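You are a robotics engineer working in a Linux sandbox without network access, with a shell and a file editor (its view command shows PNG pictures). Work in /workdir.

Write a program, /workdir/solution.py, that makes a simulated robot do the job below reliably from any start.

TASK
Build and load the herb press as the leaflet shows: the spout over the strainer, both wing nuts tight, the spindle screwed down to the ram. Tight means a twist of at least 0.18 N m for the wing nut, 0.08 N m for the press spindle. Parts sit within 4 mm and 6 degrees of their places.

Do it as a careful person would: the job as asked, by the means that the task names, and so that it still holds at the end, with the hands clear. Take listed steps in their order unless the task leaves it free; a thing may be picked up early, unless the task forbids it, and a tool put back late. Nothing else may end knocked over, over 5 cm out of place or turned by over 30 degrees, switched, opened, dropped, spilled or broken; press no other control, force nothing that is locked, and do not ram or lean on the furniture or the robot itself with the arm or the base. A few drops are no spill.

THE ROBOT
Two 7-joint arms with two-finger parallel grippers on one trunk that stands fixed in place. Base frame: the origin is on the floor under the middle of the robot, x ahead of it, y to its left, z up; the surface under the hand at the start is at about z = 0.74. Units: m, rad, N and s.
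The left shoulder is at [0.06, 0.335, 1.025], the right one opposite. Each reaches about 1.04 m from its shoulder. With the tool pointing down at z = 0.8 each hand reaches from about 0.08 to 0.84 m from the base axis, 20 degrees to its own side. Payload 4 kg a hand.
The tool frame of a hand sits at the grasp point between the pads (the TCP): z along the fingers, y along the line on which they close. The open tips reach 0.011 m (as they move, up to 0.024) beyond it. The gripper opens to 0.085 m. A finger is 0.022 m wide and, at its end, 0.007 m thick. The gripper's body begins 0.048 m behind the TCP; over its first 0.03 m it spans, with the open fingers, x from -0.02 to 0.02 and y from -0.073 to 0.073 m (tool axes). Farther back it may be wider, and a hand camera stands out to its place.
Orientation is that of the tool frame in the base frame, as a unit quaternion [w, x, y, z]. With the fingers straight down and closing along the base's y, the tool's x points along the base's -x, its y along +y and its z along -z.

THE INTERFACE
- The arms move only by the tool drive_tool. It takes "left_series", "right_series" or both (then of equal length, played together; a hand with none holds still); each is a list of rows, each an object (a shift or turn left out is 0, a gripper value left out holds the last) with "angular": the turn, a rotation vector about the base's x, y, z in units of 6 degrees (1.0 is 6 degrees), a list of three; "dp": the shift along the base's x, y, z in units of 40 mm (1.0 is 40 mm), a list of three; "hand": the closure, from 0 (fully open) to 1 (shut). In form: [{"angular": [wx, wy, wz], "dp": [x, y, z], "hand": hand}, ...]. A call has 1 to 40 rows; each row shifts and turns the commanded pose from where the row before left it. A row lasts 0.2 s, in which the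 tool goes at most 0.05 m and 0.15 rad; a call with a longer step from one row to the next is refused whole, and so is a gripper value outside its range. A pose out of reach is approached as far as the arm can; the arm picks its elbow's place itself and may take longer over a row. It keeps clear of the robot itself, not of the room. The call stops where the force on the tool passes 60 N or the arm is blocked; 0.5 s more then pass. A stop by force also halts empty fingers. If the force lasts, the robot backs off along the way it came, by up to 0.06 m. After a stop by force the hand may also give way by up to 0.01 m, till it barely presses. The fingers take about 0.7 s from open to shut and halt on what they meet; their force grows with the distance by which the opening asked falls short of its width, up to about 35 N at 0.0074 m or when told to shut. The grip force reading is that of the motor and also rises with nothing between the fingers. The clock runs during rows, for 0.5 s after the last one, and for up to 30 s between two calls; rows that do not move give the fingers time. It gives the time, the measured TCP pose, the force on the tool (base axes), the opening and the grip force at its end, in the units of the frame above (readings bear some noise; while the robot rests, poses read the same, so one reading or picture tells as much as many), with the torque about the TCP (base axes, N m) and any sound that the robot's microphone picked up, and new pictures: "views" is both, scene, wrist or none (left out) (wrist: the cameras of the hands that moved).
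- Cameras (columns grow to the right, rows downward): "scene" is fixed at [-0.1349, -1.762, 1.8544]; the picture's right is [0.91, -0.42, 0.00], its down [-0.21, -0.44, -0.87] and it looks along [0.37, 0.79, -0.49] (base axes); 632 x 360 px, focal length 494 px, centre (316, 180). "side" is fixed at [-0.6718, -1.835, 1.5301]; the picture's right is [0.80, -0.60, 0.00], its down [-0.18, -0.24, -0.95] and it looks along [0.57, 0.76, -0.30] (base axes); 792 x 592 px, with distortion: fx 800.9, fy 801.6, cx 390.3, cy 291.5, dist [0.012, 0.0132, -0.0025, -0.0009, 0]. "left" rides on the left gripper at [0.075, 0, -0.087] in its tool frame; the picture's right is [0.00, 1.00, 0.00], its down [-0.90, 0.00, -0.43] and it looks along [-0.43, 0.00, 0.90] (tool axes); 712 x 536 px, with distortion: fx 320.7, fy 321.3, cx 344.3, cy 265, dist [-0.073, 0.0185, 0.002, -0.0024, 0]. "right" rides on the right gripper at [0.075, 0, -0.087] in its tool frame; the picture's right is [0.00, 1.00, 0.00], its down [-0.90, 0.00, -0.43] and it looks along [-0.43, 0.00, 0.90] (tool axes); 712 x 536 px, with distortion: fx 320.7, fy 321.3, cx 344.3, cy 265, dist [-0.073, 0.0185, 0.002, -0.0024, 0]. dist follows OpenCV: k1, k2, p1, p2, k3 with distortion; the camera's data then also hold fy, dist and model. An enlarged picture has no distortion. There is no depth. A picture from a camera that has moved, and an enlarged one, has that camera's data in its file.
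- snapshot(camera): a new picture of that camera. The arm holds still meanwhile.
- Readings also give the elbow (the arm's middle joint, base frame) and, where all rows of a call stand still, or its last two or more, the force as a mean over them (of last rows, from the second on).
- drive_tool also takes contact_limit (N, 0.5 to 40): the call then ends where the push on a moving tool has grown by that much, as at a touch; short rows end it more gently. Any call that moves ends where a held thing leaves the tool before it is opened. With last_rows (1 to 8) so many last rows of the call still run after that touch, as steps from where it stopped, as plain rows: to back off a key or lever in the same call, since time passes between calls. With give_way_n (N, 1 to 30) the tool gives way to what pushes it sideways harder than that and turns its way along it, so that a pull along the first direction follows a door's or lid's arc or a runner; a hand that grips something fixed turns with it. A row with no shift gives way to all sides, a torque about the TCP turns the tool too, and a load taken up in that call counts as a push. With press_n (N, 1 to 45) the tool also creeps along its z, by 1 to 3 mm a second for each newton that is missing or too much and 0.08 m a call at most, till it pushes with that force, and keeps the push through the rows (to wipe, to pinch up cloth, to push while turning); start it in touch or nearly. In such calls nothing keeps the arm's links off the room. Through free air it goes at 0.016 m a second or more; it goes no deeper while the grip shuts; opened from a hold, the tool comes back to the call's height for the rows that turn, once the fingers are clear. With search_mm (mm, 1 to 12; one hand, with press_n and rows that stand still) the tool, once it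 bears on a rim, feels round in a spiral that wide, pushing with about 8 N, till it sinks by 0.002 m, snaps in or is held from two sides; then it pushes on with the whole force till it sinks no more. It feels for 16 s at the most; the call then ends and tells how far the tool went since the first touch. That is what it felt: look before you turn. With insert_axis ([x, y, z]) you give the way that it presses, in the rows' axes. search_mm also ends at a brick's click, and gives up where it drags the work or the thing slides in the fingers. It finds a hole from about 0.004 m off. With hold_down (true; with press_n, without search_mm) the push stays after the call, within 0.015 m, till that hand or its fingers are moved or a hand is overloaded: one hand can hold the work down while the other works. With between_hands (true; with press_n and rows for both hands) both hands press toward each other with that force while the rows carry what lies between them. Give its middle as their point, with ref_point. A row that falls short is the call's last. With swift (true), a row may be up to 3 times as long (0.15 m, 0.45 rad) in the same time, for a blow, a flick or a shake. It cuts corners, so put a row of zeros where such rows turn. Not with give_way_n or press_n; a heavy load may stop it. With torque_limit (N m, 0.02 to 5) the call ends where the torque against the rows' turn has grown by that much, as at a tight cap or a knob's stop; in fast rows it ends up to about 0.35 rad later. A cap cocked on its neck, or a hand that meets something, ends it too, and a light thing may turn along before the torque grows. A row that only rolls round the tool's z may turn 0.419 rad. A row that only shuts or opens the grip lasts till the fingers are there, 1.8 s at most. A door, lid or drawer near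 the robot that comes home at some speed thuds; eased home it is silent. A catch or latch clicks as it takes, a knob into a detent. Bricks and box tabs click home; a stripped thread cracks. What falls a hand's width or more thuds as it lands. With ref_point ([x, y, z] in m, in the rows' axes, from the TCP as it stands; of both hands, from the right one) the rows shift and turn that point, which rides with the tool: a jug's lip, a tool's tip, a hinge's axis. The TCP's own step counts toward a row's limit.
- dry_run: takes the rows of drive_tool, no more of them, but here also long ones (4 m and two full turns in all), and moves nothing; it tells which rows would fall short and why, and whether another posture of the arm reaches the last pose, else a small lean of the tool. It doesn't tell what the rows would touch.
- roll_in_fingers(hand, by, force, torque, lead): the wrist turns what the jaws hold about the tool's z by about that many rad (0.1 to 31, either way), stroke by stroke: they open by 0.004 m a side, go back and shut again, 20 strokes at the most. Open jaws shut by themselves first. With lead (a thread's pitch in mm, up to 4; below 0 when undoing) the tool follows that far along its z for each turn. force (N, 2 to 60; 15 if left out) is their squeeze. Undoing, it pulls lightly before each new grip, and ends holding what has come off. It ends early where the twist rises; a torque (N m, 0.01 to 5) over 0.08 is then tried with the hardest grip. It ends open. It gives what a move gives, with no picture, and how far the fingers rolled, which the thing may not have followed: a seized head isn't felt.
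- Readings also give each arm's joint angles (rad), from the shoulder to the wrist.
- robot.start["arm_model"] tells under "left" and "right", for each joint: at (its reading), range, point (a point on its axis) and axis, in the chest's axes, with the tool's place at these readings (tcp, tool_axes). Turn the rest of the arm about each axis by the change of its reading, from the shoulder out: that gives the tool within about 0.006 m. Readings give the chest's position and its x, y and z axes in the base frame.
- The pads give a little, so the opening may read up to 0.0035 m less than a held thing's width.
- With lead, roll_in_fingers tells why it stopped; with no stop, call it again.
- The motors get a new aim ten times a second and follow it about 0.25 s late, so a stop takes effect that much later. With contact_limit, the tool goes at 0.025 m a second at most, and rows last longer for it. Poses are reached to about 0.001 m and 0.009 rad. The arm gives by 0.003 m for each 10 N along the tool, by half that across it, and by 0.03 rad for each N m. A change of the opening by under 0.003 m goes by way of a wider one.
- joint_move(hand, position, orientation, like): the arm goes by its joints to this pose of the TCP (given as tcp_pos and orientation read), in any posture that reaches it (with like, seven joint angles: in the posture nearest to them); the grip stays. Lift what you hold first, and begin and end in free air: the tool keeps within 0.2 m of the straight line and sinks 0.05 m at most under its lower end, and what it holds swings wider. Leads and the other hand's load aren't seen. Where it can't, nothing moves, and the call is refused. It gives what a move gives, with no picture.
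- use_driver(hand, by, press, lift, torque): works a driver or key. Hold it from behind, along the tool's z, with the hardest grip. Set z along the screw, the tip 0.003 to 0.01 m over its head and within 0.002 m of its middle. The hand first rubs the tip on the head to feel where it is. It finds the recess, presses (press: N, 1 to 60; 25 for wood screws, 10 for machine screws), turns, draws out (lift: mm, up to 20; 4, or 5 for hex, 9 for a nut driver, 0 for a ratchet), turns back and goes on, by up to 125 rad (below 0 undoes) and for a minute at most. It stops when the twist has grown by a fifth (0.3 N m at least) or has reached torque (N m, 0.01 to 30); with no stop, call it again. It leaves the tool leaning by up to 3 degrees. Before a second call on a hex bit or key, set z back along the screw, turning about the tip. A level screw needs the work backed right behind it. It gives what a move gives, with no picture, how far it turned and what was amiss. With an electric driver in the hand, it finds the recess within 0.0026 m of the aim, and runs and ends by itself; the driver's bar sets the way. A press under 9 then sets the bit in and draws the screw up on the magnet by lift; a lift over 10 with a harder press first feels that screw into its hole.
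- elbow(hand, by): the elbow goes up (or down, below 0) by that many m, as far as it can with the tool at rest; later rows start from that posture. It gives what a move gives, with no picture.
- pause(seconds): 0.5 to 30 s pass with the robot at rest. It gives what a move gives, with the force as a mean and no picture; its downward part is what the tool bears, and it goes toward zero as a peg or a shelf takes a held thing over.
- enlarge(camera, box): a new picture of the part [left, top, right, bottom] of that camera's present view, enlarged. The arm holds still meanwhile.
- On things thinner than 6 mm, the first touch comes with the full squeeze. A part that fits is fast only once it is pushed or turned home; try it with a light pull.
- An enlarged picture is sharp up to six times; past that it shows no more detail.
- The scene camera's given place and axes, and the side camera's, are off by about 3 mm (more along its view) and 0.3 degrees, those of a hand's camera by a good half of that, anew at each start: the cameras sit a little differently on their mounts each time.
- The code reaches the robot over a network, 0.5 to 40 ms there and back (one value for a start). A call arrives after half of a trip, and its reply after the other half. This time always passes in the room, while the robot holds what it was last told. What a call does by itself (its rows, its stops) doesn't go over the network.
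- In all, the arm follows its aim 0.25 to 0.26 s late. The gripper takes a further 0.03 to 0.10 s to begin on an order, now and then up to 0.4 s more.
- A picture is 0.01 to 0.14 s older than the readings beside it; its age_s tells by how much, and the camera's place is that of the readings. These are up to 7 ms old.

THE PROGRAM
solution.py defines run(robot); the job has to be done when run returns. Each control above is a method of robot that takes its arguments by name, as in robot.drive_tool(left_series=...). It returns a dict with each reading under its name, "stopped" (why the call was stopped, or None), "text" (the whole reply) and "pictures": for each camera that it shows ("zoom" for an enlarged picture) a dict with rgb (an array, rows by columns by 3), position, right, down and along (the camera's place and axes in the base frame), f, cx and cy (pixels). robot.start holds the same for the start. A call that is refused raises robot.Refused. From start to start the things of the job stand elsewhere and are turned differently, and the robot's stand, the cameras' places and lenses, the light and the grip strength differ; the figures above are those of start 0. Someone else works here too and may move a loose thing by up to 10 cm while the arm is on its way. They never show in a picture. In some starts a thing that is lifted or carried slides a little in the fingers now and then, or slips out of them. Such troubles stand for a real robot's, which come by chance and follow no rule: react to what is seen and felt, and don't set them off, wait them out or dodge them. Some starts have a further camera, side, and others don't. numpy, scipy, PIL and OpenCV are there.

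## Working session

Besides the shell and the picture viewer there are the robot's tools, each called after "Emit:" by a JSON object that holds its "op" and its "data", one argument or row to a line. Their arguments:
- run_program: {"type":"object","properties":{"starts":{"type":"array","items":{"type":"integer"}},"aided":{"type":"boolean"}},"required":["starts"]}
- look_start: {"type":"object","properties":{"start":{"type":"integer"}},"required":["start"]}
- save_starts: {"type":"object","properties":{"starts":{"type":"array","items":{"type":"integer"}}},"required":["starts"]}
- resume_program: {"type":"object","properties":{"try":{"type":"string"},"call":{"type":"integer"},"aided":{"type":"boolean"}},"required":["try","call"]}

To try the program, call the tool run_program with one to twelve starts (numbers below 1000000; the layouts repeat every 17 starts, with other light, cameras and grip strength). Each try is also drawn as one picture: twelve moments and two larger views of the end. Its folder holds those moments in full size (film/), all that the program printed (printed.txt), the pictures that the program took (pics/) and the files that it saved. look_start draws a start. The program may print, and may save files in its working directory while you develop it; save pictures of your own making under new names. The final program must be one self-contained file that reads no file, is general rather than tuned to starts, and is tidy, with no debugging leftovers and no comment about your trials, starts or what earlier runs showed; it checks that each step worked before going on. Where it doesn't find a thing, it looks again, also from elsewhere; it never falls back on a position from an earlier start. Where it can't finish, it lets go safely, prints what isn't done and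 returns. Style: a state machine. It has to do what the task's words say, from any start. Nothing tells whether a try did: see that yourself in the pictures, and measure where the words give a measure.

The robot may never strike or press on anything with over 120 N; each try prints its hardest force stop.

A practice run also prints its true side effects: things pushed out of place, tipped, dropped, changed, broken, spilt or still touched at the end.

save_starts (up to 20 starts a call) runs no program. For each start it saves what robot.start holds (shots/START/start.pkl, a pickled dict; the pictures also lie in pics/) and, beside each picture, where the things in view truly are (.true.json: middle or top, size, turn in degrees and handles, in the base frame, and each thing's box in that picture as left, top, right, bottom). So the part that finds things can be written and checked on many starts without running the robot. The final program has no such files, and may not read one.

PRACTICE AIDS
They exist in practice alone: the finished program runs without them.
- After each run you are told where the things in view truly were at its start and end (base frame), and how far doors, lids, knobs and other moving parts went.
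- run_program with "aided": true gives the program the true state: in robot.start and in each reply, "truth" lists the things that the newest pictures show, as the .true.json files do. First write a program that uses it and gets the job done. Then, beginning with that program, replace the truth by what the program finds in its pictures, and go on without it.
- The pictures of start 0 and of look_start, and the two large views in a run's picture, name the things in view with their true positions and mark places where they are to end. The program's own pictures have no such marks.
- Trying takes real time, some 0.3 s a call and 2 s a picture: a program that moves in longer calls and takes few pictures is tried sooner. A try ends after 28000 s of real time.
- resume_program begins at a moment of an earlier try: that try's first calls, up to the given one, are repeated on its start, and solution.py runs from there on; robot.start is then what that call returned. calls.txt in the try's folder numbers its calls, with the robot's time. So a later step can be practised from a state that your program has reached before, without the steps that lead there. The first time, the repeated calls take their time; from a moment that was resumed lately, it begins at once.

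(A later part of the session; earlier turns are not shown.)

```bash
cd /workdir && ls -la . src tools dev | head -100 && wc -l src/* && cat src/10_geom.py src/20_shapes.py
```

```text
.:
total 52
drwxr-xr-x 11 agent agent 4096 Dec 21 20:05 .
drwxr-xr-x 22 root  root  4096 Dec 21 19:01 ..
drwxr-xr-x  2 agent agent 4096 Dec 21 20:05 data
drwxr-xr-x  2 agent agent 4096 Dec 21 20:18 dev
drwxr-xr-x  2 agent agent 4096 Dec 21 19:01 pics
drwxr-xr-x 27 agent agent 4096 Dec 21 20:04 runs
drwxr-xr-x 19 agent agent 4096 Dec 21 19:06 shots
-rw-r--r--  1 agent agent 6544 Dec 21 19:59 solution.py
drwxr-xr-x  2 agent agent 4096 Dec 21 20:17 src
drwxr-xr-x  3 agent agent 4096 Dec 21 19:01 start0
drwxr-xr-x  2 agent agent 4096 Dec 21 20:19 tools
drwxr-xr-x  2 agent agent 4096 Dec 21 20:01 view

dev:
total 23300
drwxr-xr-x  2 agent agent     4096 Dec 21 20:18 .
drwxr-xr-x 11 agent agent     4096 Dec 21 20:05 ..
-rw-r--r--  1 agent agent    36381 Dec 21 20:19 built.py
-rw-r--r--  1 agent agent 23036736 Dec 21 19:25 calib14.pkl
-rw-r--r--  1 agent agent   711046 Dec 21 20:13 colours.pkl
-rw-r--r--  1 agent agent      457 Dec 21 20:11 err14.pkl
-rw-r--r--  1 agent agent     5538 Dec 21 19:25 mini.py
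-rw-r--r--  1 agent agent     1006 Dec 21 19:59 survey_run.py
-rw-r--r--  1 agent agent     1185 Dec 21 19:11 t1.py
-rw-r--r--  1 agent agent     1819 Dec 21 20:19 t10.py
-rw-r--r--  1 agent agent      699 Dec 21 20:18 t11.py
-rw-r--r--  1 agent agent     1893 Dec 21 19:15 t2.py
-rw-r--r--  1 agent agent     1940 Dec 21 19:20 t3.py
-rw-r--r--  1 agent agent     1603 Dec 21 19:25 t4.py
-rw-r--r--  1 agent agent     1943 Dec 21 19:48 t5.py
-rw-r--r--  1 agent agent      991 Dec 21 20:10 t6.py
-rw-r--r--  1 agent agent     1659 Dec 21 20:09 t7.py
-rw-r--r--  1 agent agent     1629 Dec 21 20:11 t8.py
-rw-r--r--  1 agent agent     2058 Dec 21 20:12 t9.py

src:
total 52
drwxr-xr-x  2 agent agent  4096 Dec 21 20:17 .
drwxr-xr-x 11 agent agent  4096 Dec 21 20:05 ..
-rw-r--r--  1 agent agent  2122 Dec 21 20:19 10_geom.py
-rw-r--r--  1 agent agent  8234 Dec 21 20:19 20_shapes.py
-rw-r--r--  1 agent agent  7945 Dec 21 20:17 30_parts.py
-rw-r--r--  1 agent agent 10051 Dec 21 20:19 40_view.py
-rw-r--r--  1 agent agent  8029 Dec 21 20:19 45_search.py

tools:
total 24
drwxr-xr-x  2 agent agent 4096 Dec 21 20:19 .
drwxr-xr-x 11 agent agent 4096 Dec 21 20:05 ..
-rw-r--r--  1 agent agent  450 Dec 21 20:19 ed.py
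-rw-r--r--  1 agent agent 3526 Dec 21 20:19 lib.py
-rw-r--r--  1 agent agent  894 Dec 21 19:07 truth.py
-rw-r--r--  1 agent agent 2118 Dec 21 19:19 vt.py
   85 src/10_geom.py
  177 src/20_shapes.py
  179 src/30_parts.py
  199 src/40_view.py
  157 src/45_search.py
  797 total
import math
from dataclasses import dataclass, field
from functools import cached_property, lru_cache
from itertools import islice

import cv2
import numpy as np
from scipy.spatial.transform import Rotation

MM = 0.001
DEG = math.pi / 180
EX, EY, EZ = np.eye(3)
TABLE = 0.74


# ---------------------------------------------------------------- geometry

def unit(v):
    v = np.asarray(v, float)
    return v / np.maximum(np.linalg.norm(v, axis=-1, keepdims=True), 1e-12)


def rot(vector):
    return Rotation.from_rotvec(vector).as_matrix()


def rotvec(matrix):
    return Rotation.from_matrix(matrix).as_rotvec()


def wrap(angle):
    return (angle + math.pi) % (2 * math.pi) - math.pi


def angle_between(a, b):
    return math.acos(np.clip(unit(a) @ unit(b), -1, 1))


def swing(a, b):
    """The shortest rotation that takes direction a to direction b."""
    axis = np.cross(a, b)
    if np.linalg.norm(axis) < 1e-9:
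        axis = np.cross(a, EX if abs(a[0]) < 0.9 else EY)
    return rot(unit(axis) * angle_between(a, b))


class Pose:
    """A place p and a rotation matrix R."""

    def __init__(self, p=(0, 0, 0), R=None):
        self.p = np.array(p, float)
        self.R = np.eye(3) if R is None else np.array(R, float)

    def __matmul__(self, other):
        return Pose(self.p + self.R @ other.p, self.R @ other.R)

    def __call__(self, points):
        return np.asarray(points) @ self.R.T + self.p

    def local(self, points):
        return (np.asarray(points) - self.p) @ self.R

    def inverse(self):
        return Pose(-self.p @ self.R, self.R.T)

    def shifted(self, shift):
        return Pose(self.p + shift, self.R)

    def turned(self, vector, about=None):
        about = self.p if about is None else about
        turn = rot(vector)
        return Pose(about + turn @ (self.p - about), turn @ self.R)

    @property
    def axis(self):
        return self.R[:, 2]

    @property
    def yaw(self):
        """The heading of the y axis, counted from the base's y."""
        return math.atan2(-self.R[0, 1], self.R[1, 1])


def flat(p, yaw=0.0):
    return Pose(p, rot(EZ * yaw))


# ---------------------------------------------------------------- shapes

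class Shape:
    """Solids, sharp edges and coloured patches of a thing. They are given in mm and kept in m."""

    def __init__(self, step=2.0):
        self.step = step
        self.tubes, self.boxes, self.sides = [], [], []
        self.edge_points, self.edge_tangents = np.zeros((0, 3)), np.zeros((0, 3))
        self.patches = {}

    def tube(self, outer, inner, z0, z1, x=0, y=0):
        self.tubes.append(np.array([outer, inner, z0, z1, x, y]) * MM)
        return self

    def box(self, x0, x1, y0, y1, z0, z1):
        self.boxes.append(np.array([[x0, y0, z0], [x1, y1, z1]]) * MM)
        return self

    def edges(self, points, tangents):
        self.edge_points = np.vstack([self.edge_points, points * MM])
        self.edge_tangents = np.vstack([self.edge_tangents, unit(tangents)])
        return self

    def around(self, r, start=0, end=360):
        count = max(6, int(max(24, 2 * math.pi * r / self.step) * (end - start) / 360))
        a = (start + (np.arange(count) + 0.5) / count * (end - start)) * DEG
        return np.c_[np.cos(a), np.sin(a), 0 * a]

    def along(self, p, q):
        p, q = np.array(p, float), np.array(q, float)
        count = max(3, int(np.linalg.norm(q - p) / self.step))
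        return p + (np.arange(count)[:, None] + 0.5) / count * (q - p)

    def circle(self, r, z, x=0, y=0, start=0, end=360):
        u = self.around(r, start, end)
        return self.edges(r * u + [x, y, z], np.cross(EZ, u))

    def line(self, *corners):
        for p, q in zip(corners, corners[1:]):
            points = self.along(p, q)
            self.edges(points, np.tile(np.subtract(q, p), (len(points), 1)))
        return self

    def side(self, r, z0, z1, x=0, y=0):
        """A cylinder's wall, whose outline depends on where it is seen from."""
        self.sides.append((r * MM, self.along([x, y, z0], [x, y, z1]) * MM))
        return self

    def patch(self, colour, points):
        self.patches[colour] = np.vstack([self.patches.get(colour, points[:0]), points * MM])
        return self

    def ring(self, colour, r, z, x=0, y=0):
        return self.patch(colour, r * self.around(r / 2) + [x, y, z])

    def stripe(self, colour, p, q):
        return self.patch(colour, self.along(p, q)[::2])

    def border(self, colour, x, y, z):
        corners = [(-x, -y, z), (x, -y, z), (x, y, z), (-x, y, z), (-x, -y, z)]
        return self.patch(colour, np.vstack([self.along(p, q)[::4] for p, q in zip(corners, corners[1:])]))

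    def distance(self, points, stretch=1):
        """Signed distance of points, in the shape's own frame, from its solids; heights count stretch times."""
        x, y, z = np.moveaxis(points, -1, 0)
        best = np.full(x.shape, np.inf)
        for outer, inner, z0, z1, cx, cy in self.tubes:
            r = np.hypot(x - cx, y - cy)
            a = np.maximum(r - outer, inner - r) if inner else r - outer
            b = stretch * np.maximum(z0 - z, z - z1)
            best = np.minimum(best, np.where((a > 0) & (b > 0), np.hypot(a, b), np.maximum(a, b)))
        for low, high in self.boxes:
            a, b, c = (np.maximum(low[i] - v, v - high[i]) for i, v in enumerate((x, y, z)))
            c = stretch * c
            outside = np.sqrt(np.maximum(a, 0) ** 2 + np.maximum(b, 0) ** 2 + np.maximum(c, 0) ** 2)
            best = np.minimum(best, np.where(outside > 0, outside, np.maximum(a, np.maximum(b, c))))
        return best

    def blocks(self, points, eye, grow):
        """Which of the lines from the points to the eye pass through the solids, made wider by grow."""
        ways = (eye - points + 1e-9)[:, None]
        starts = points[:, None] + 1 * MM * unit(ways)
        hit = np.zeros(len(points), bool)
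        if self.boxes:
            low, high = np.moveaxis(self.boxes, 1, 0) + np.outer([-1, 1], [grow, grow, -0.5 * MM])[:, None]
            a, b = (low - starts) / ways, (high - starts) / ways
            hit |= (np.maximum(np.minimum(a, b).max(2), 0) < np.minimum(np.maximum(a, b).min(2), 0.9)).any(1)
        if self.tubes:
            outer, inner, z0, z1, x, y = np.transpose(self.tubes)
            a, b = ((z - starts[..., 2]) / ways[..., 2] for z in (z0 + 0.5 * MM, z1 - 0.5 * MM))
            first, last = np.maximum(np.minimum(a, b), 0), np.minimum(np.maximum(a, b), 0.9)
            x, y, u, v = starts[..., 0] - x, starts[..., 1] - y, ways[..., 0], ways[..., 1]
            nearest = np.clip(-(x * u + y * v) / (u * u + v * v), first, last)
            r_first, r_near, r_last = (np.hypot(x + t * u, y + t * v) for t in (first, nearest, last))
            hit |= ((first < last) & (r_near < outer + grow) & (np.maximum(r_first, r_last) > inner - grow)).any(1)
        return hit

    def outline(self, eye):
        """Points and tangents of all the edges, as seen from a point in the shape's frame."""
        points, tangents = [self.edge_points], [self.edge_tangents]
        for r, middles in self.sides:
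            to_eye = (eye - middles[0]) * [1, 1, 0]
            cos = r / max(np.linalg.norm(to_eye), 1e-9)
            if cos < 0.6:
                u = unit(to_eye)
                for sign in (1, -1):
                    points.append(middles + r * (cos * u + sign * math.sqrt(1 - cos ** 2) * np.cross(EZ, u)))
                    tangents.append(np.tile(EZ, (len(middles), 1)))
        return np.vstack(points), np.vstack(tangents)

    @cached_property
    def bounds(self):
        corners = [[[x - r, y - r, z0], [x + r, y + r, z1]] for r, _, z0, z1, x, y in self.tubes]
        corners = np.vstack(corners + self.boxes)
        return np.array([corners.min(0), corners.max(0)])

    @cached_property
    def middle(self):
        return self.bounds.mean(0)

    @cached_property
    def radius(self):
        return np.linalg.norm(self.bounds[1] - self.middle)

    @lru_cache(64)
    def skin(self, step):
        """Points all over the solids' surfaces."""
        def span(a, b):
            return np.linspace(a, b, max(2, math.ceil((b - a) / step) + 1))
        points = []
        for outer, inner, z0, z1, x, y in self.tubes:
            for r in span(inner, outer):
                a = span(0, 2 * math.pi * max(r, 2 * step))[:-1] / max(r, 2 * step)
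                for z in span(z0, z1) if r == outer else (z0, z1):
                    points.append(np.c_[x + r * np.cos(a), y + r * np.sin(a), z + 0 * a])
        for low, high in self.boxes:
            grid = np.stack(np.meshgrid(*map(span, low, high)), -1).reshape(-1, 3)
            points.append(grid[((grid == low) | (grid == high)).any(1)])
        return np.vstack(points)


def fingertip(gap):
    """How far the fingertips reach beyond the TCP at this opening: the fingers swing on links."""
    return math.sqrt(0.05715 ** 2 - (gap / 2 - 0.0058) ** 2) - 0.0328


@lru_cache(64)
def gripper_shape(gap):
    tip, half = fingertip(gap) / MM, gap / 2 / MM
    s = Shape().box(-20, 20, -28, 28, -100, -46).tube(40, 0, -300, -97)
    s.box(-54, -27, -19, 19, -121, -77).box(62, 100, -16, 16, -118, -80).box(30, 82, -46, 46, -162, -138)
    for sign in (1, -1):
        for x, y0, y1, z0, z1 in (
                (11, half, half + 7, tip - 38, tip),
                (11, half + 7, half + 13.5, tip - 38, tip - 5.5),
                (16, half + 1, half + 22, tip - 52, tip - 35),
                (12, half + 18, half + 33, tip - 58, tip - 42),
                (19, half / 2 + 2, half / 2 + 24, tip - 70, tip - 50),
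                (8, 40, 63 + half * 0.28, -95, tip - 58 - (42.5 - half) * 0.25)):
            s.box(-x, x, *sorted((sign * y0, sign * y1)), z0, z1)
    return s


def finger_outline(gap):
    """The fingers' edges as the hand's camera sees them."""
    tip, half = fingertip(gap) / MM, gap / 2 / MM
    s = Shape(1)
    for sign in (1, -1):
        inner, outer = sign * half, sign * (half + 7)
        s.line((-10.5, inner, tip - 5), (-10.5, inner, tip - 15)).line((-6, inner, tip), (6, inner, tip))
        s.line((10.3, inner + sign, tip - 1.7), (10.3, outer - sign, tip - 1.7))
        s.line((11, outer, tip - 4), (11, outer, tip - 9))
        s.line((11, inner + 2 * sign, tip - 5), (11, inner + 2 * sign, tip - 25))
    return s
```

```bash
cd /workdir && cat src/30_parts.py
```

```text
RING, PEDESTAL, POSTS = (0, -55), (0, 29), ((-80, 29), (80, 29))


def frame_shape():
    s = Shape(3).box(-110, 110, -90, 90, 0, 11.5).tube(28, 24, 11, 16.3, *RING).tube(28, 25.5, 16, 18, *RING)
    s.tube(36, 0, 11, 61, *PEDESTAL).tube(34, 0, 60, 63, *PEDESTAL)
    x, y = 109.7, 89.7
    for z in (0.7, 11):
        s.line((-x, -y, z), (x, -y, z), (x, y, z), (-x, y, z), (-x, -y, z))
    s.circle(28, 18, *RING).circle(24, 16.2, *RING).circle(36, 61, *PEDESTAL).side(36, 14, 59, *PEDESTAL)
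    for x, y in POSTS:
        s.tube(13, 0, 11, 17, x, y).tube(8.9, 0, 17, 152.5, x, y).tube(4.7, 0, 152, 185.5, x, y)
        s.circle(13, 17, x, y).circle(8.9, 152.6, x, y).circle(4.1, 185.7, x, y)
        s.side(8.95, 20, 150, x, y).side(4.9, 157, 184, x, y)
        s.ring("steel", 11, 17, x, y)
    return s.ring("green", 28, 63, *PEDESTAL).border("green", 102, 82, 12).border("not green", 119, 99, 12)


def tray_shape(colour):
    s = Shape(6).box(-120, 120, -150, 150, 0, 5)
    for sign in (1, -1):
        s.box(*sorted((sign * 116, sign * 120)), -150, 150, 0, 12)
        s.box(-120, 120, *sorted((sign * 146, sign * 150)), 0, 12)
    for x, y in ((120, 150), (116, 146)):
        s.line((-x, -y, 12), (x, -y, 12), (x, y, 12), (-x, y, 12), (-x, -y, 12))
    return s.border(colour, 107, 137, 5).border("not " + colour, 129, 159, 5)


def fitted_tray_shape():
    s = tray_shape("cream").tube(13, 0, 5, 40, 15, 95).circle(13, 40, 15, 95).circle(8, 40, 15, 95)
    for y in (-45, 45):
        s.box(60, 104, y - 4, y + 4, 5, 17)
        s.line((60, y - 4, 17), (104, y - 4, 17)).line((60, y + 4, 17), (104, y + 4, 17))
    for x in (-70, 5):
        s.tube(4, 0, 5, 13, x, -55).tube(4, 0, 5, 13, x, -110)
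    return s


def leaflet_shape():
    s = Shape(6)
    for step in range(1, 16):
        s.box(-210, 210, step * 12, 190, 0, step * 16.7)
    s.line((-210, 130, 183), (-210, 0, 2), (210, 0, 2), (210, 130, 183))
    s.stripe("paper", (-200, 4, 6), (200, 4, 6)).stripe("wood", (-200, -9, 0), (200, -9, 0))
    for sign in (1, -1):
        s.stripe("paper", (sign * 203, 5, 9), (sign * 203, 50, 72))
        s.stripe("not paper", (sign * 220, 5, 0), (sign * 220, 30, 0))
    return s


def cup_shape():
    s = Shape().tube(23, 20.8, 0, 30).tube(23, 0, 0, 3)
    s.circle(23, 30).circle(20.8, 30).circle(22.9, 0.7).side(23, 2, 29)
    return s.ring("white", 21.9, 30).ring("grey", 12, 30).ring("not white", 30, 30)


def strainer_shape():
    s = Shape().tube(25, 22.5, 7.5, 18).tube(19, 0, 0, 2.4).tube(20, 17, 2, 7.5)
    s.circle(25, 18).circle(22.5, 18).circle(25, 7.8).circle(15.5, 2.4).side(25, 8, 17)
    return s.ring("brass", 23.7, 18).ring("brass", 22.3, 13).ring("grey", 5, 3).ring("not brass", 32, 18)


def pan_shape():
    s = Shape(3).tube(52, 49.2, 5, 24).tube(52, 0, 5, 9).tube(39, 36, 0, 5).tube(3.7, 0, 9, 18)
    s.box(-8.5, 8.5, -78, -50, 5, 9).box(-8.5, -6.5, -78, -50, 9, 16).box(6.5, 8.5, -78, -50, 9, 16)
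    s.circle(52, 23.9, start=-78, end=258).circle(49.2, 23.9, start=-78, end=258).side(52, 6, 23)
    s.line((-8.5, -53, 16), (-8.5, -78, 16)).line((8.5, -53, 16), (8.5, -78, 16))
    for x in (-6, 0, 6):
        s.stripe("grey", (x, -57, 14), (x, -77, 14))
    return s.ring("steel", 40, 12).ring("not steel", 60, 24)


def disc_shape():
    s = Shape().tube(25.2, 4.5, 0, 11.2)
    s.circle(25.25, 11.3).circle(25.2, 0.7).circle(4.5, 10.3).side(25.2, 1, 10)
    return s.ring("black", 21.5, 11.3).ring("black", 12, 11.3).ring("not black", 32, 11.3)


def bag_shape():
    s = Shape().tube(23.3, 0, 5, 20).tube(20, 0, 0, 25)
    s.circle(24, 12.5).circle(22.6, 21.8).side(24, 9, 16)
    return s.ring("yellow", 18, 25).ring("yellow", 7, 25).ring("not yellow", 31, 20)


def basket_shape():
    s = Shape().tube(29, 26.5, 0, 54.5)
    s.circle(28.8, 54.5).circle(26.5, 54.5).circle(28.5, 0).side(29.2, 2, 54)
    return s.ring("brown", 27.6, 54.5).ring("brown", 27.6, 30).ring("not brown", 36, 54.5)


def ram_shape():
    s = Shape().tube(25.5, 0, 0, 7).tube(11.8, 0, 7, 41.5)
    s.circle(25.4, 7.2).circle(11.6, 41.3).circle(25.5, 1.2).side(12, 10, 40)
    return s.ring("steel", 22, 7.5).ring("grey", 6, 42).ring("not steel", 32, 7.5)


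def beam_shape():
    s = Shape().box(-70, -14, -10.7, 10.7, 0, 15.7).box(14, 70, -10.7, 10.7, 0, 15.7)
    s.tube(18.8, 7.5, 0, 15.7).tube(13, 7.5, 15, 19.8).circle(12.9, 19.8).circle(7.5, 17.8).ring("brass", 11, 20)
    for sign in (1, -1):
        s.tube(14.4, 5.7, 0, 15.7, sign * 80).circle(5.7, 15.7, sign * 80).side(14.4, 1, 15, sign * 80)
        for z in (0.3, 15.5):
            s.circle(14.4, z, sign * 80, start=90 - sign * 90 - 125, end=90 - sign * 90 + 125)
            s.circle(18.8, z, start=sign * 90 - 50, end=sign * 90 + 50)
            s.line((-69, sign * 10.8, z), (-17, sign * 10.8, z)).line((17, sign * 10.8, z), (69, sign * 10.8, z))
        s.stripe("green", (sign * 20, 0, 16), (sign * 72, 0, 16)).ring("green", 10, 16, sign * 80)
        s.stripe("not green", (-90, sign * 28, 16), (90, sign * 28, 16))
    return s


def collar_shape():
    s = Shape(1.5).tube(11.3, 5.3, 0, 8)
    s.circle(11.4, 7.8).circle(5.35, 7).circle(11.3, 0.3).side(11.35, 1, 8)
    return s.ring("brass", 8.5, 8.5).ring("not brass", 17, 8.5)


def nut_shape():
    s = Shape(1.5).tube(9.5, 5.2, 0, 10).circle(9.5, 9.7).circle(5.25, 9.7).circle(9.5, 0.6).ring("steel", 7.3, 10)
    for sign in (1, -1):
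        s.box(*sorted((sign * 9, sign * 15)), -2, 2, 2, 13).box(*sorted((sign * 14, sign * 23)), -2, 2, 10, 19)
        for y in (-2, 2):
            s.line((sign * 9.5, y, 11), (sign * 15, y, 19), (sign * 20, y, 21), (sign * 23.5, y, 16))
        s.stripe("grey", (sign * 11, 0, 14), (sign * 23, 0, 21))
        s.stripe("not steel", (-16, sign * 15, 10), (16, sign * 15, 10))
    return s


def spindle_shape():
    s = Shape().tube(6.8, 0, 0, 63).tube(25, 0, 63, 76)
    s.circle(25, 76).circle(25.2, 63).side(6.8, 3, 58).side(25.4, 64, 76)
    return s.ring("black", 21, 77).ring("black", 10, 78).ring("not black", 33, 77)


@dataclass(eq=False)
class Kind:
    """A kind of thing. fold: how often it repeats in a turn about its axis (0: it is round)."""
    name: str
    shape: Shape
    fold: int = 0
    heights: tuple = (2.5,)
    slack: tuple = (3, 2)
    count: int = 1


FRAME = Kind("press frame", frame_shape(), 1, (0,), (0, 0))
TEAL_TRAY = Kind("teal tray", tray_shape("teal"), 2, (0,), (0, 0))
CREAM_TRAY = Kind("cream tray", fitted_tray_shape(), 1, (0,), (0, 0))
LEAFLET = Kind("leaflet", leaflet_shape(), 1, (0,), (0, 0))
CUP = Kind("oil cup", cup_shape())
STRAINER = Kind("strainer", strainer_shape(), slack=(3, 5))
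PAN = Kind("drip pan", pan_shape(), 1)
DISC = Kind("drain disc", disc_shape())
BAG = Kind("herb bag", bag_shape())
BASKET = Kind("stave basket", basket_shape())
RAM = Kind("ram", ram_shape())
BEAM = Kind("beam", beam_shape(), 2, (2.5, 13), (5, 8))
COLLAR = Kind("collar", collar_shape(), count=2)
NUT = Kind("wing nut", nut_shape(), 2, slack=(3, 8), count=2)
SPINDLE = Kind("spindle", spindle_shape())
FIXTURES = (FRAME, TEAL_TRAY, CREAM_TRAY, LEAFLET)
PARTS = (CUP, STRAINER, PAN, DISC, BAG, BASKET, RAM, BEAM, COLLAR, NUT, SPINDLE)

# Mean and spread of log(red / green), log(blue / green) and log(green), counted from the table's wood.
COLOURS = {
    "wood": ((0, 0, -0.1), (0.03, 0.035, 0.4)),
    "cream": ((-0.09, 0.12, 0.15), (0.025, 0.03, 0.35)),
    "teal": ((-0.68, 0.26, -0.35), (0.12, 0.04, 0.35)),
    "green": ((-0.47, 0.05, -0.5), (0.08, 0.04, 0.3)),
    "black": ((-0.13, 0.25, -0.95), (0.04, 0.05, 0.22)),
    "steel": ((-0.11, 0.215, -0.2), (0.035, 0.035, 0.25)),
    "grey": ((-0.11, 0.215, -0.3), (0.045, 0.04, 0.5)),
    "white": ((-0.12, 0.21, 0.2), (0.04, 0.035, 0.28)),
    "paper": ((-0.11, 0.2, 0.25), (0.035, 0.05, 0.35)),
    "brass": ((0.08, -0.46, -0.45), (0.06, 0.13, 0.3)),
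    "yellow": ((0.04, -0.36, -0.08), (0.03, 0.05, 0.22)),
    "brown": ((0.12, -0.11, -0.5), (0.045, 0.07, 0.35)),
}
```

```bash
cd /workdir && cat src/40_view.py src/45_search.py
```

```text
# ---------------------------------------------------------------- pictures

def hue_and_level(tones):
    return np.stack([tones[..., 0] - tones[..., 1], tones[..., 2] - tones[..., 1], tones[..., 1]], -1)


def wood_tone(views):
    """The table's colour as one camera renders it."""
    grid = np.stack(np.meshgrid(np.arange(0.4, 0.8, 0.01), np.arange(-0.5, 0.5, 0.01), [TABLE]), -1).reshape(-1, 3)
    pixels = [(view, view.project(grid)) for view in views]
    tones = hue_and_level(np.vstack([v.lookup(v.tone(1), px)[v.inside(px)] for v, px in pixels]))
    middle = np.array([0.17, -0.3, 5])
    for radius in (0.15, 0.1, 0.06, 0.04, 0.04):
        off = np.linalg.norm(tones[:, :2] - middle[:2], axis=1)
        middle = np.median(tones[off <= max(radius, np.percentile(off, 5))], axis=0)
    return middle


class View:
    """An enlarged picture from a hand's camera."""

    def __init__(self, picture, arm):
        self.arm, self.gap = arm, round(arm.gap, 4)
        self.rgb = picture["rgb"]
        self.f, self.centre = picture["f"], np.array([picture["cx"], picture["cy"]])
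        axes = np.array([picture["right"], picture["down"], picture["along"]]).T
        self.nominal = Pose(picture["position"], Rotation.from_matrix(axes).as_matrix())
        self.tool = self.nominal @ arm.mount.inverse()

    @property
    def camera(self):
        return self.corrected(self.arm.mount_error)

    @lru_cache(64)
    def corrected(self, error):
        return self.nominal @ error

    def project(self, points):
        local = self.camera.local(points)
        return self.f * local[..., :2] / np.maximum(local[..., 2:], 1e-3) + self.centre - 0.5

    def inside(self, pixels):
        return ((pixels > 2) & (pixels < np.array(self.rgb.shape[1::-1]) - 3)).all(-1)

    def scale(self, point):
        """Pixels per metre at this point."""
        return self.f / max(self.camera.local(point)[2], 0.02)

    def sees(self, points, shape, pose, others):
        """Which points of a shape are in the picture and not behind itself, the hand or other things."""
        shown = self.inside(self.project(points))
        eye = self.camera.p
        solids = [(shape, pose, -0.5 * MM), (gripper_shape(self.gap), self.tool, 1 * MM)]
        for other, place in others:
            way, off = eye - pose(shape.middle), place(other.middle) - pose(shape.middle)
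            if np.linalg.norm(off - way * np.clip(off @ way / (way @ way), 0, 1)) < shape.radius + other.radius:
                solids.append((other, place, 0.8 * MM))
        for solid, place, grow in solids:
            shown[shown] = ~solid.blocks(place.local(points[shown]), place.local(eye), grow)
        return shown

    def edges(self, shape, pose, others, most=700):
        """The visible edge points of a shape, and the direction across each in which it is measured."""
        points, tangents = (thin(a, most) for a in shape.outline(pose.local(self.camera.p)))
        points, tangents = pose(points), tangents @ pose.R.T
        across = np.cross(unit(points - self.camera.p), tangents)
        keep = (np.linalg.norm(across, axis=1) > 0.3) & self.sees(points, shape, pose, others)
        return points[keep], unit(across[keep])

    @staticmethod
    def lookup(image, pixels):
        pixels = pixels.astype(np.float32)
        rows = pixels.reshape(-1, pixels.shape[-2], 2)
        parts = [cv2.remap(image, rows[i:i + 30000], None, cv2.INTER_LINEAR, borderMode=cv2.BORDER_REPLICATE)
                 for i in range(0, len(rows), 30000)]
        return np.concatenate(parts).reshape(pixels.shape[:-1] + image.shape[2:])

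    @staticmethod
    def blur_step(sigma):
        return 2 ** (round(2 * math.log2(max(sigma, 0.7))) / 2)

    @lru_cache(48)
    def tone(self, sigma):
        """The logarithm of the picture, blurred."""
        return cv2.GaussianBlur(np.log(self.rgb.astype(np.float32) + 12), (0, 0), sigma)

    @lru_cache(24)
    def grain(self, sigma):
        """The way that edges run at each pixel, as the cosine and sine of twice their angle; weak ones count less."""
        fine = self.blur_step(sigma / 2)
        gx, gy = (cv2.Sobel(self.tone(fine), cv2.CV_32F, dx, 1 - dx) * (2.5 * fine / 8) for dx in (1, 0))
        xx, yy, xy = (cv2.transform(g, np.ones((1, 3))) for g in (gx * gx, gy * gy, gx * gy))
        energy = xx + yy + 0.15 ** 2
        return cv2.GaussianBlur(cv2.merge([(xx - yy) / energy, 2 * xy / energy]), (0, 0), sigma)

    def likeness(self, colour, tones):
        """How much these tones look like the colour, from 0 to 1."""
        if colour.startswith("not "):
            return 1 - self.likeness(colour[4:], tones)
        mean, spread = COLOURS[colour]
        off = (hue_and_level(tones) - (self.arm.wood + mean).astype(np.float32)) / np.float32(spread)
        return 1 / (1 + (np.einsum("...i,...i", off, off) / 4.5) ** 2)

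    @lru_cache(32)
    def colour_image(self, colour):
        return self.likeness(colour, self.tone(1))

    @cached_property
    def unblocked(self):
        """The pixels that the hand's own fingers leave free."""
        mask = np.ones(self.rgb.shape[:2], np.float32)
        for box in gripper_shape(self.gap).boxes:
            corners = self.tool(np.stack(np.meshgrid(*box.T), -1).reshape(-1, 3))
            if self.camera.local(corners)[:, 2].min() > 0.02:
                hull = cv2.convexHull(self.project(corners).astype(np.int32))
                cv2.fillConvexPoly(mask, hull, 0)
        return mask

    def onto_plane(self, image, corner, cell, size):
        """An image of this view laid out on a level grid."""
        camera = self.camera
        lens = np.array([[self.f, 0, self.centre[0] - 0.5], [0, self.f, self.centre[1] - 0.5], [0, 0, 1]])
        mapping = lens @ camera.R.T @ np.array([EY * cell, EX * cell, corner - camera.p]).T
        return cv2.warpPerspective(image, mapping, size[::-1], flags=cv2.INTER_LINEAR | cv2.WARP_INVERSE_MAP)

    def find_edges(self, points, across, reach):
        """The offset of the best edge within reach of each point, and that edge's contrast."""
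        scale = self.scale(points.mean(0))
        sigma = self.blur_step(reach * scale / 8)
        reach = max(reach, 2.5 / scale)
        offsets = np.linspace(-1.2, 1.2, 33) * reach
        step = offsets[1] - offsets[0]
        profile = self.lookup(self.tone(sigma), self.project(points[:, None] + offsets[:, None] * across[:, None]))
        slope = np.linalg.norm(profile[:, 2:] - profile[:, :-2], axis=2) / (2 * step * scale) * 2.5 * sigma
        middle = slope[:, 1:-1]
        peaks = (middle >= slope[:, :-2]) & (middle > slope[:, 2:])
        merit = np.where(peaks, middle * np.exp(-(offsets[2:-2] / reach) ** 2), 0)
        rows, best = np.arange(len(points)), merit.argmax(1)
        a, b, c = (slope[rows, best + i] for i in range(3))
        shift = np.clip(0.5 * (c - a) / np.maximum(2 * b - a - c, 1e-6), -0.5, 0.5)
        return offsets[2:-2][best] + shift * step, np.where(merit[rows, best] > 0, b, 0)

    def equations(self, points, across, reach):
        """Points, directions, offsets and weights that tie edge points to this picture."""
        if len(points) < 8:
            return points[:0], across[:0], np.zeros(0), np.zeros(0)
        offsets, contrast = self.find_edges(points, across, reach)
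        noise = math.hypot(0.25 * MM, 0.7 / self.scale(points.mean(0)))
        spread = max(0.35 * reach, 0.7 * noise)
        weights = contrast ** 2 / (contrast ** 2 + 0.12 ** 2) / (1 + (offsets / spread) ** 2) ** 2
        return points, across, offsets, weights / (noise ** 2 * math.sqrt(len(points)))

    def finger_edges(self):
        outline = finger_outline(self.gap)
        points = self.tool(outline.edge_points)
        across = unit(np.cross(points - self.camera.p, outline.edge_tangents @ self.tool.R.T))
        shown = self.inside(self.project(points))
        return points[shown], across[shown]


def refine(shape, pose, views, others, spread, reaches=(2, 1.3, 0.8, 0.6, 0.5, 0.5), prior=None):
    """Fit a shape's pose to the edges in the views. spread: how far x, y, z and the three turns may be off prior."""
    prior = prior or pose
    stiffness = np.diag(1 / np.square(spread))
    for reach in reaches:
        drift = np.r_[prior.p - pose.p, rotvec(prior.R @ pose.R.T)]
        normal, pull = stiffness.copy(), stiffness @ drift
        for view in views:
            points, across, offsets, weights = view.equations(*view.edges(shape, pose, others), reach * MM)
            rows = np.c_[across, np.cross(points - pose.p, across)]
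            normal += rows.T @ (rows * weights[:, None])
            pull += rows.T @ (offsets * weights)
        step = np.linalg.solve(normal, pull)
        pose = pose.turned(step[3:]).shifted(step[:3])
    return pose


def calibrate(arm, shape, pose, views, others):
    """Find how an arm's camera sits on its mount, from its fingers and one thing; gives that thing's pose."""
    spread = np.array([0.1, 0.1, 0.5 * MM, 0.05 * DEG, 0.05 * DEG, 1] + [1.5 * MM] * 3 + [0.2 * DEG] * 3)
    prior = pose
    for reach in (4, 3, 2, 1.5, 1, 0.8, 0.6, 0.6):
        error = arm.mount_error
        drift = np.r_[prior.p - pose.p, rotvec(prior.R @ pose.R.T), -error.p, -rotvec(error.R)]
        normal, pull = np.diag(spread ** -2), drift * spread ** -2
        for view in views:
            camera = view.camera
            for edges, moves in ((view.edges(shape, pose, others), 1), (view.finger_edges(), 0)):
                points, across, offsets, weights = view.equations(*edges, reach * MM)
                rows = np.c_[moves * across, moves * np.cross(points - pose.p, across),
                             -across @ camera.R, -np.cross(points - camera.p, across) @ camera.R]
                normal += rows.T @ (rows * weights[:, None])
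                pull += rows.T @ (offsets * weights)
        step = np.linalg.solve(normal, pull)
        pose = pose.turned(step[3:6]).shifted(step[:3])
        arm.mount_error = error @ Pose(step[6:9], rot(step[9:]))
    return pose


# ---------------------------------------------------------------- finding things

WHOLE_TABLE = ((0.2, -0.72), (1.05, 0.72))


def thin(rows, most):
    return rows[::max(1, math.ceil(len(rows) / most))]


def matches(shape, pose, steps, views, others, blur):
    """How well edges and colours agree with the views after each step (shift and turn), and how much is in sight."""
    pivot = pose(shape.middle)
    turns = Rotation.from_rotvec(steps[:, 3:]).as_matrix().transpose(0, 2, 1)

    def moved(points):
        return (points - pivot) @ turns + (pivot + steps[:, None, :3])

    edges, sight = np.zeros(len(steps)), 1e-6
    sums, counts = dict.fromkeys(shape.patches, 0.05), dict.fromkeys(shape.patches, 0.1)
    for view in views:
        points, across = (thin(a, 110) for a in view.edges(shape, pose, others, 330))
        if len(points) < 8:
            continue
        weight = min(1, len(points) / min(60, len(shape.edge_points) / 2))
        pixels = view.project(moved(points))
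        u, v = np.moveaxis(unit(view.project(moved(points + MM * across)) - pixels), -1, 0)
        grain = view.lookup(view.grain(view.blur_step(blur * view.scale(pivot))), pixels)
        edges += weight * (grain[..., 0] * (u * u - v * v) + grain[..., 1] * 2 * u * v).mean(1)
        sight += weight
        for colour, patch in shape.patches.items():
            points = pose(thin(patch, 36))
            points = points[view.sees(points + 2 * MM * pose.axis, shape, pose, others)]
            if len(points):
                share = len(points) / len(thin(patch, 36))
                tones = view.lookup(view.tone(view.blur_step(0.5 * MM * view.scale(pivot))), view.project(moved(points)))
                sums[colour] = sums[colour] + share * view.likeness(colour, tones).mean(1)
                counts[colour] += share
    colours = math.prod(sums[c] / counts[c] for c in sums) ** (1 / len(sums))
    return edges / sight, colours + 0 * edges, sight


def quality(shape, pose, views, others):
    """How surely the views show the shape at this pose, from 0 to 1, and how many views' worth of it is in sight."""
    edges, colours, sight = matches(shape, pose, np.zeros((1, 6)), views, others, 0.5 * MM)
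    return max(edges[0], 0) * colours[0], sight


def seek(shape, pose, views, others, spread, rounds=4):
    """The best match near a pose, by rounds of trials that draw together round the better ones."""
    random = np.random.default_rng(0)
    spread = np.array(spread, float)
    lever = np.array([1, 1, 1] + [shape.radius / 2] * 3)
    mixing, count = np.diag(spread), 60 * int((spread * lever > 0.5 * MM).sum())
    for _ in range(rounds):
        steps = random.standard_normal((count, 6)) @ mixing
        steps[0] = 0
        blur = np.clip(0.4 * np.linalg.norm(mixing * lever, axis=0).max(), 0.5 * MM, 2.5 * MM)
        edges, colours, _ = matches(shape, pose, steps, views, others, blur)
        best = steps[np.argsort(-(edges + 0.5 * colours))[:count // 10]]
        step = best[:len(best) // 3].mean(0)
        values, vectors = np.linalg.eigh((best - step).T @ (best - step) / len(best) + np.diag(0.1 * spread) ** 2)
        mixing = np.sqrt(np.maximum(values, 0))[:, None] * vectors.T
        pose = pose.turned(step[3:], pose(shape.middle)).shifted(step[:3])
    return pose


def plan_of(views, colour, corner, cell, size):
    """How much each cell of a level grid has the colour, over the views that show it."""
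    seen = np.array([view.onto_plane(view.unblocked, corner, cell, size) for view in views])
    like = np.array([view.onto_plane(view.colour_image(colour), corner, cell, size) for view in views])
    return ((like * seen).sum(0) + 0.03) / (seen.sum(0) + 0.1)


def table_outline(views):
    """The corners of the part of the table that the views show."""
    cell, corner = 5 * MM, np.array([0.15, -0.85, TABLE])
    wood = (plan_of(views, "wood", corner, cell, (200, 340)) > 0.55).astype(np.uint8)
    cells = np.argwhere(cv2.morphologyEx(wood, cv2.MORPH_OPEN, np.ones((4, 4))))
    return cv2.convexHull((corner[:2] + cells * cell).astype(np.float32))[:, 0]


def within(outline, points):
    """How far points lie inside a convex outline."""
    inward = unit(np.roll(outline, -1, 0) - outline) @ np.array([[0, 1], [-1, 0]])
    return (points[..., :2] @ inward.T - (outline * inward).sum(1)).min(-1)


def colour_hints(shape, stances, views, region, allowed):
    """Poses, among the stances shifted about the region, at which the views show the shape's colours."""
    cell = 2 * MM if shape.radius < 0.12 else 4 * MM
    margin = math.ceil((shape.radius + 0.1 * (shape.radius > 0.2) + 0.02) / cell)
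    inner = tuple(int(n) for n in np.subtract(region[1], region[0]) / cell)
    corner, size = np.array(region[0]) - margin * cell, tuple(n + 2 * margin for n in inner)

    @lru_cache(None)
    def plan(colour, level):
        return plan_of(views, colour, np.r_[corner, level * 2 * cell], cell, size)

    best, which = np.zeros(inner, np.float32), np.zeros(inner, int)
    for index, stance in enumerate(stances):
        score = 1
        for colour, patch in shape.patches.items():
            points, total = stance(thin(patch, 32)), 0
            for x, y, z in points:
                i, j = margin + round(x / cell), margin + round(y / cell)
                layer = plan(colour.removeprefix("not "), round(z / (2 * cell)))
                total = total + layer[i:i + inner[0], j:j + inner[1]]
            score = score * (1 - total / len(points) if colour.startswith("not ") else total / len(points))
        which[score > best] = index
        best = np.maximum(best, score)
    floor = 0.05 * best.max()
    for _ in range(150):
        i, j = np.unravel_index(best.argmax(), inner)
        if best[i, j] <= floor:
            return
        pose = stances[which[i, j]].shifted([region[0][0] + i * cell, region[0][1] + j * cell, 0])
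        if allowed(pose):
            floor = max(floor, 0.2 * best[i, j])
            yield pose
        cv2.circle(best, (int(j), int(i)), int(0.9 * shape.radius / cell), 0, -1)


def overlap(shape, pose, others):
    """The share of a shape that lies inside other things."""
    points = pose(shape.skin(shape.radius / 6))
    near = [(other, place) for other, place in others
            if np.linalg.norm(place(other.middle) - pose(shape.middle)) < shape.radius + other.radius]
    return max([(other.distance(place.local(points)) < 0).mean() for other, place in near], default=0)


def candidates(kind, views, others, table, region=WHOLE_TABLE):
    """Places where a thing of this kind may stand upright or nearly so, as (quality, pose), the best first."""
    shape = kind.shape
    turn = 2 * math.pi / kind.fold if kind.fold else 0
    count = max(1, round(turn / np.clip(0.012 / shape.radius, 4 * DEG, 15 * DEG)))
    stances = [flat(EZ * (TABLE + z * MM), turn * i / count) for z in kind.heights for i in range(count)]

    def allowed(pose):
        on_table = within(table, pose.p) > -0.01
        return on_table and (kind in FIXTURES or overlap(shape, pose.shifted(6 * MM * EZ), others) < 0.6)

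    hints = list(islice(colour_hints(shape, stances, views, region, allowed), 1 if kind in FIXTURES else 4 * kind.count))
    if kind in (FRAME, CREAM_TRAY):
        hints += [pose.turned(EZ * math.pi) for pose in hints]
    rise, lean = kind.slack[0] * MM + 1e-5, kind.slack[1] * DEG + 1e-5
    shift = 6 * MM if kind in FIXTURES else 3 * MM
    spread = np.array([shift, shift, rise, lean, lean, 0.6 * turn / count + 1e-5])
    found = []
    for hint in hints:
        near = [v for v in views if v.inside(v.project(hint(shape.skin(0.02)))).mean() > 0.3]
        pose = refine(shape, seek(shape, hint, near, others, spread), near, others, spread, (1.5, 1, 0.8, 0.8))
        merit, sight = quality(shape, pose, near, others)
        if kind in FIXTURES or overlap(shape, pose.shifted(3 * MM * EZ), others) < 0.3:
            found.append((merit * min(1, sight), pose))
    return sorted(found, key=lambda entry: -entry[0])
```

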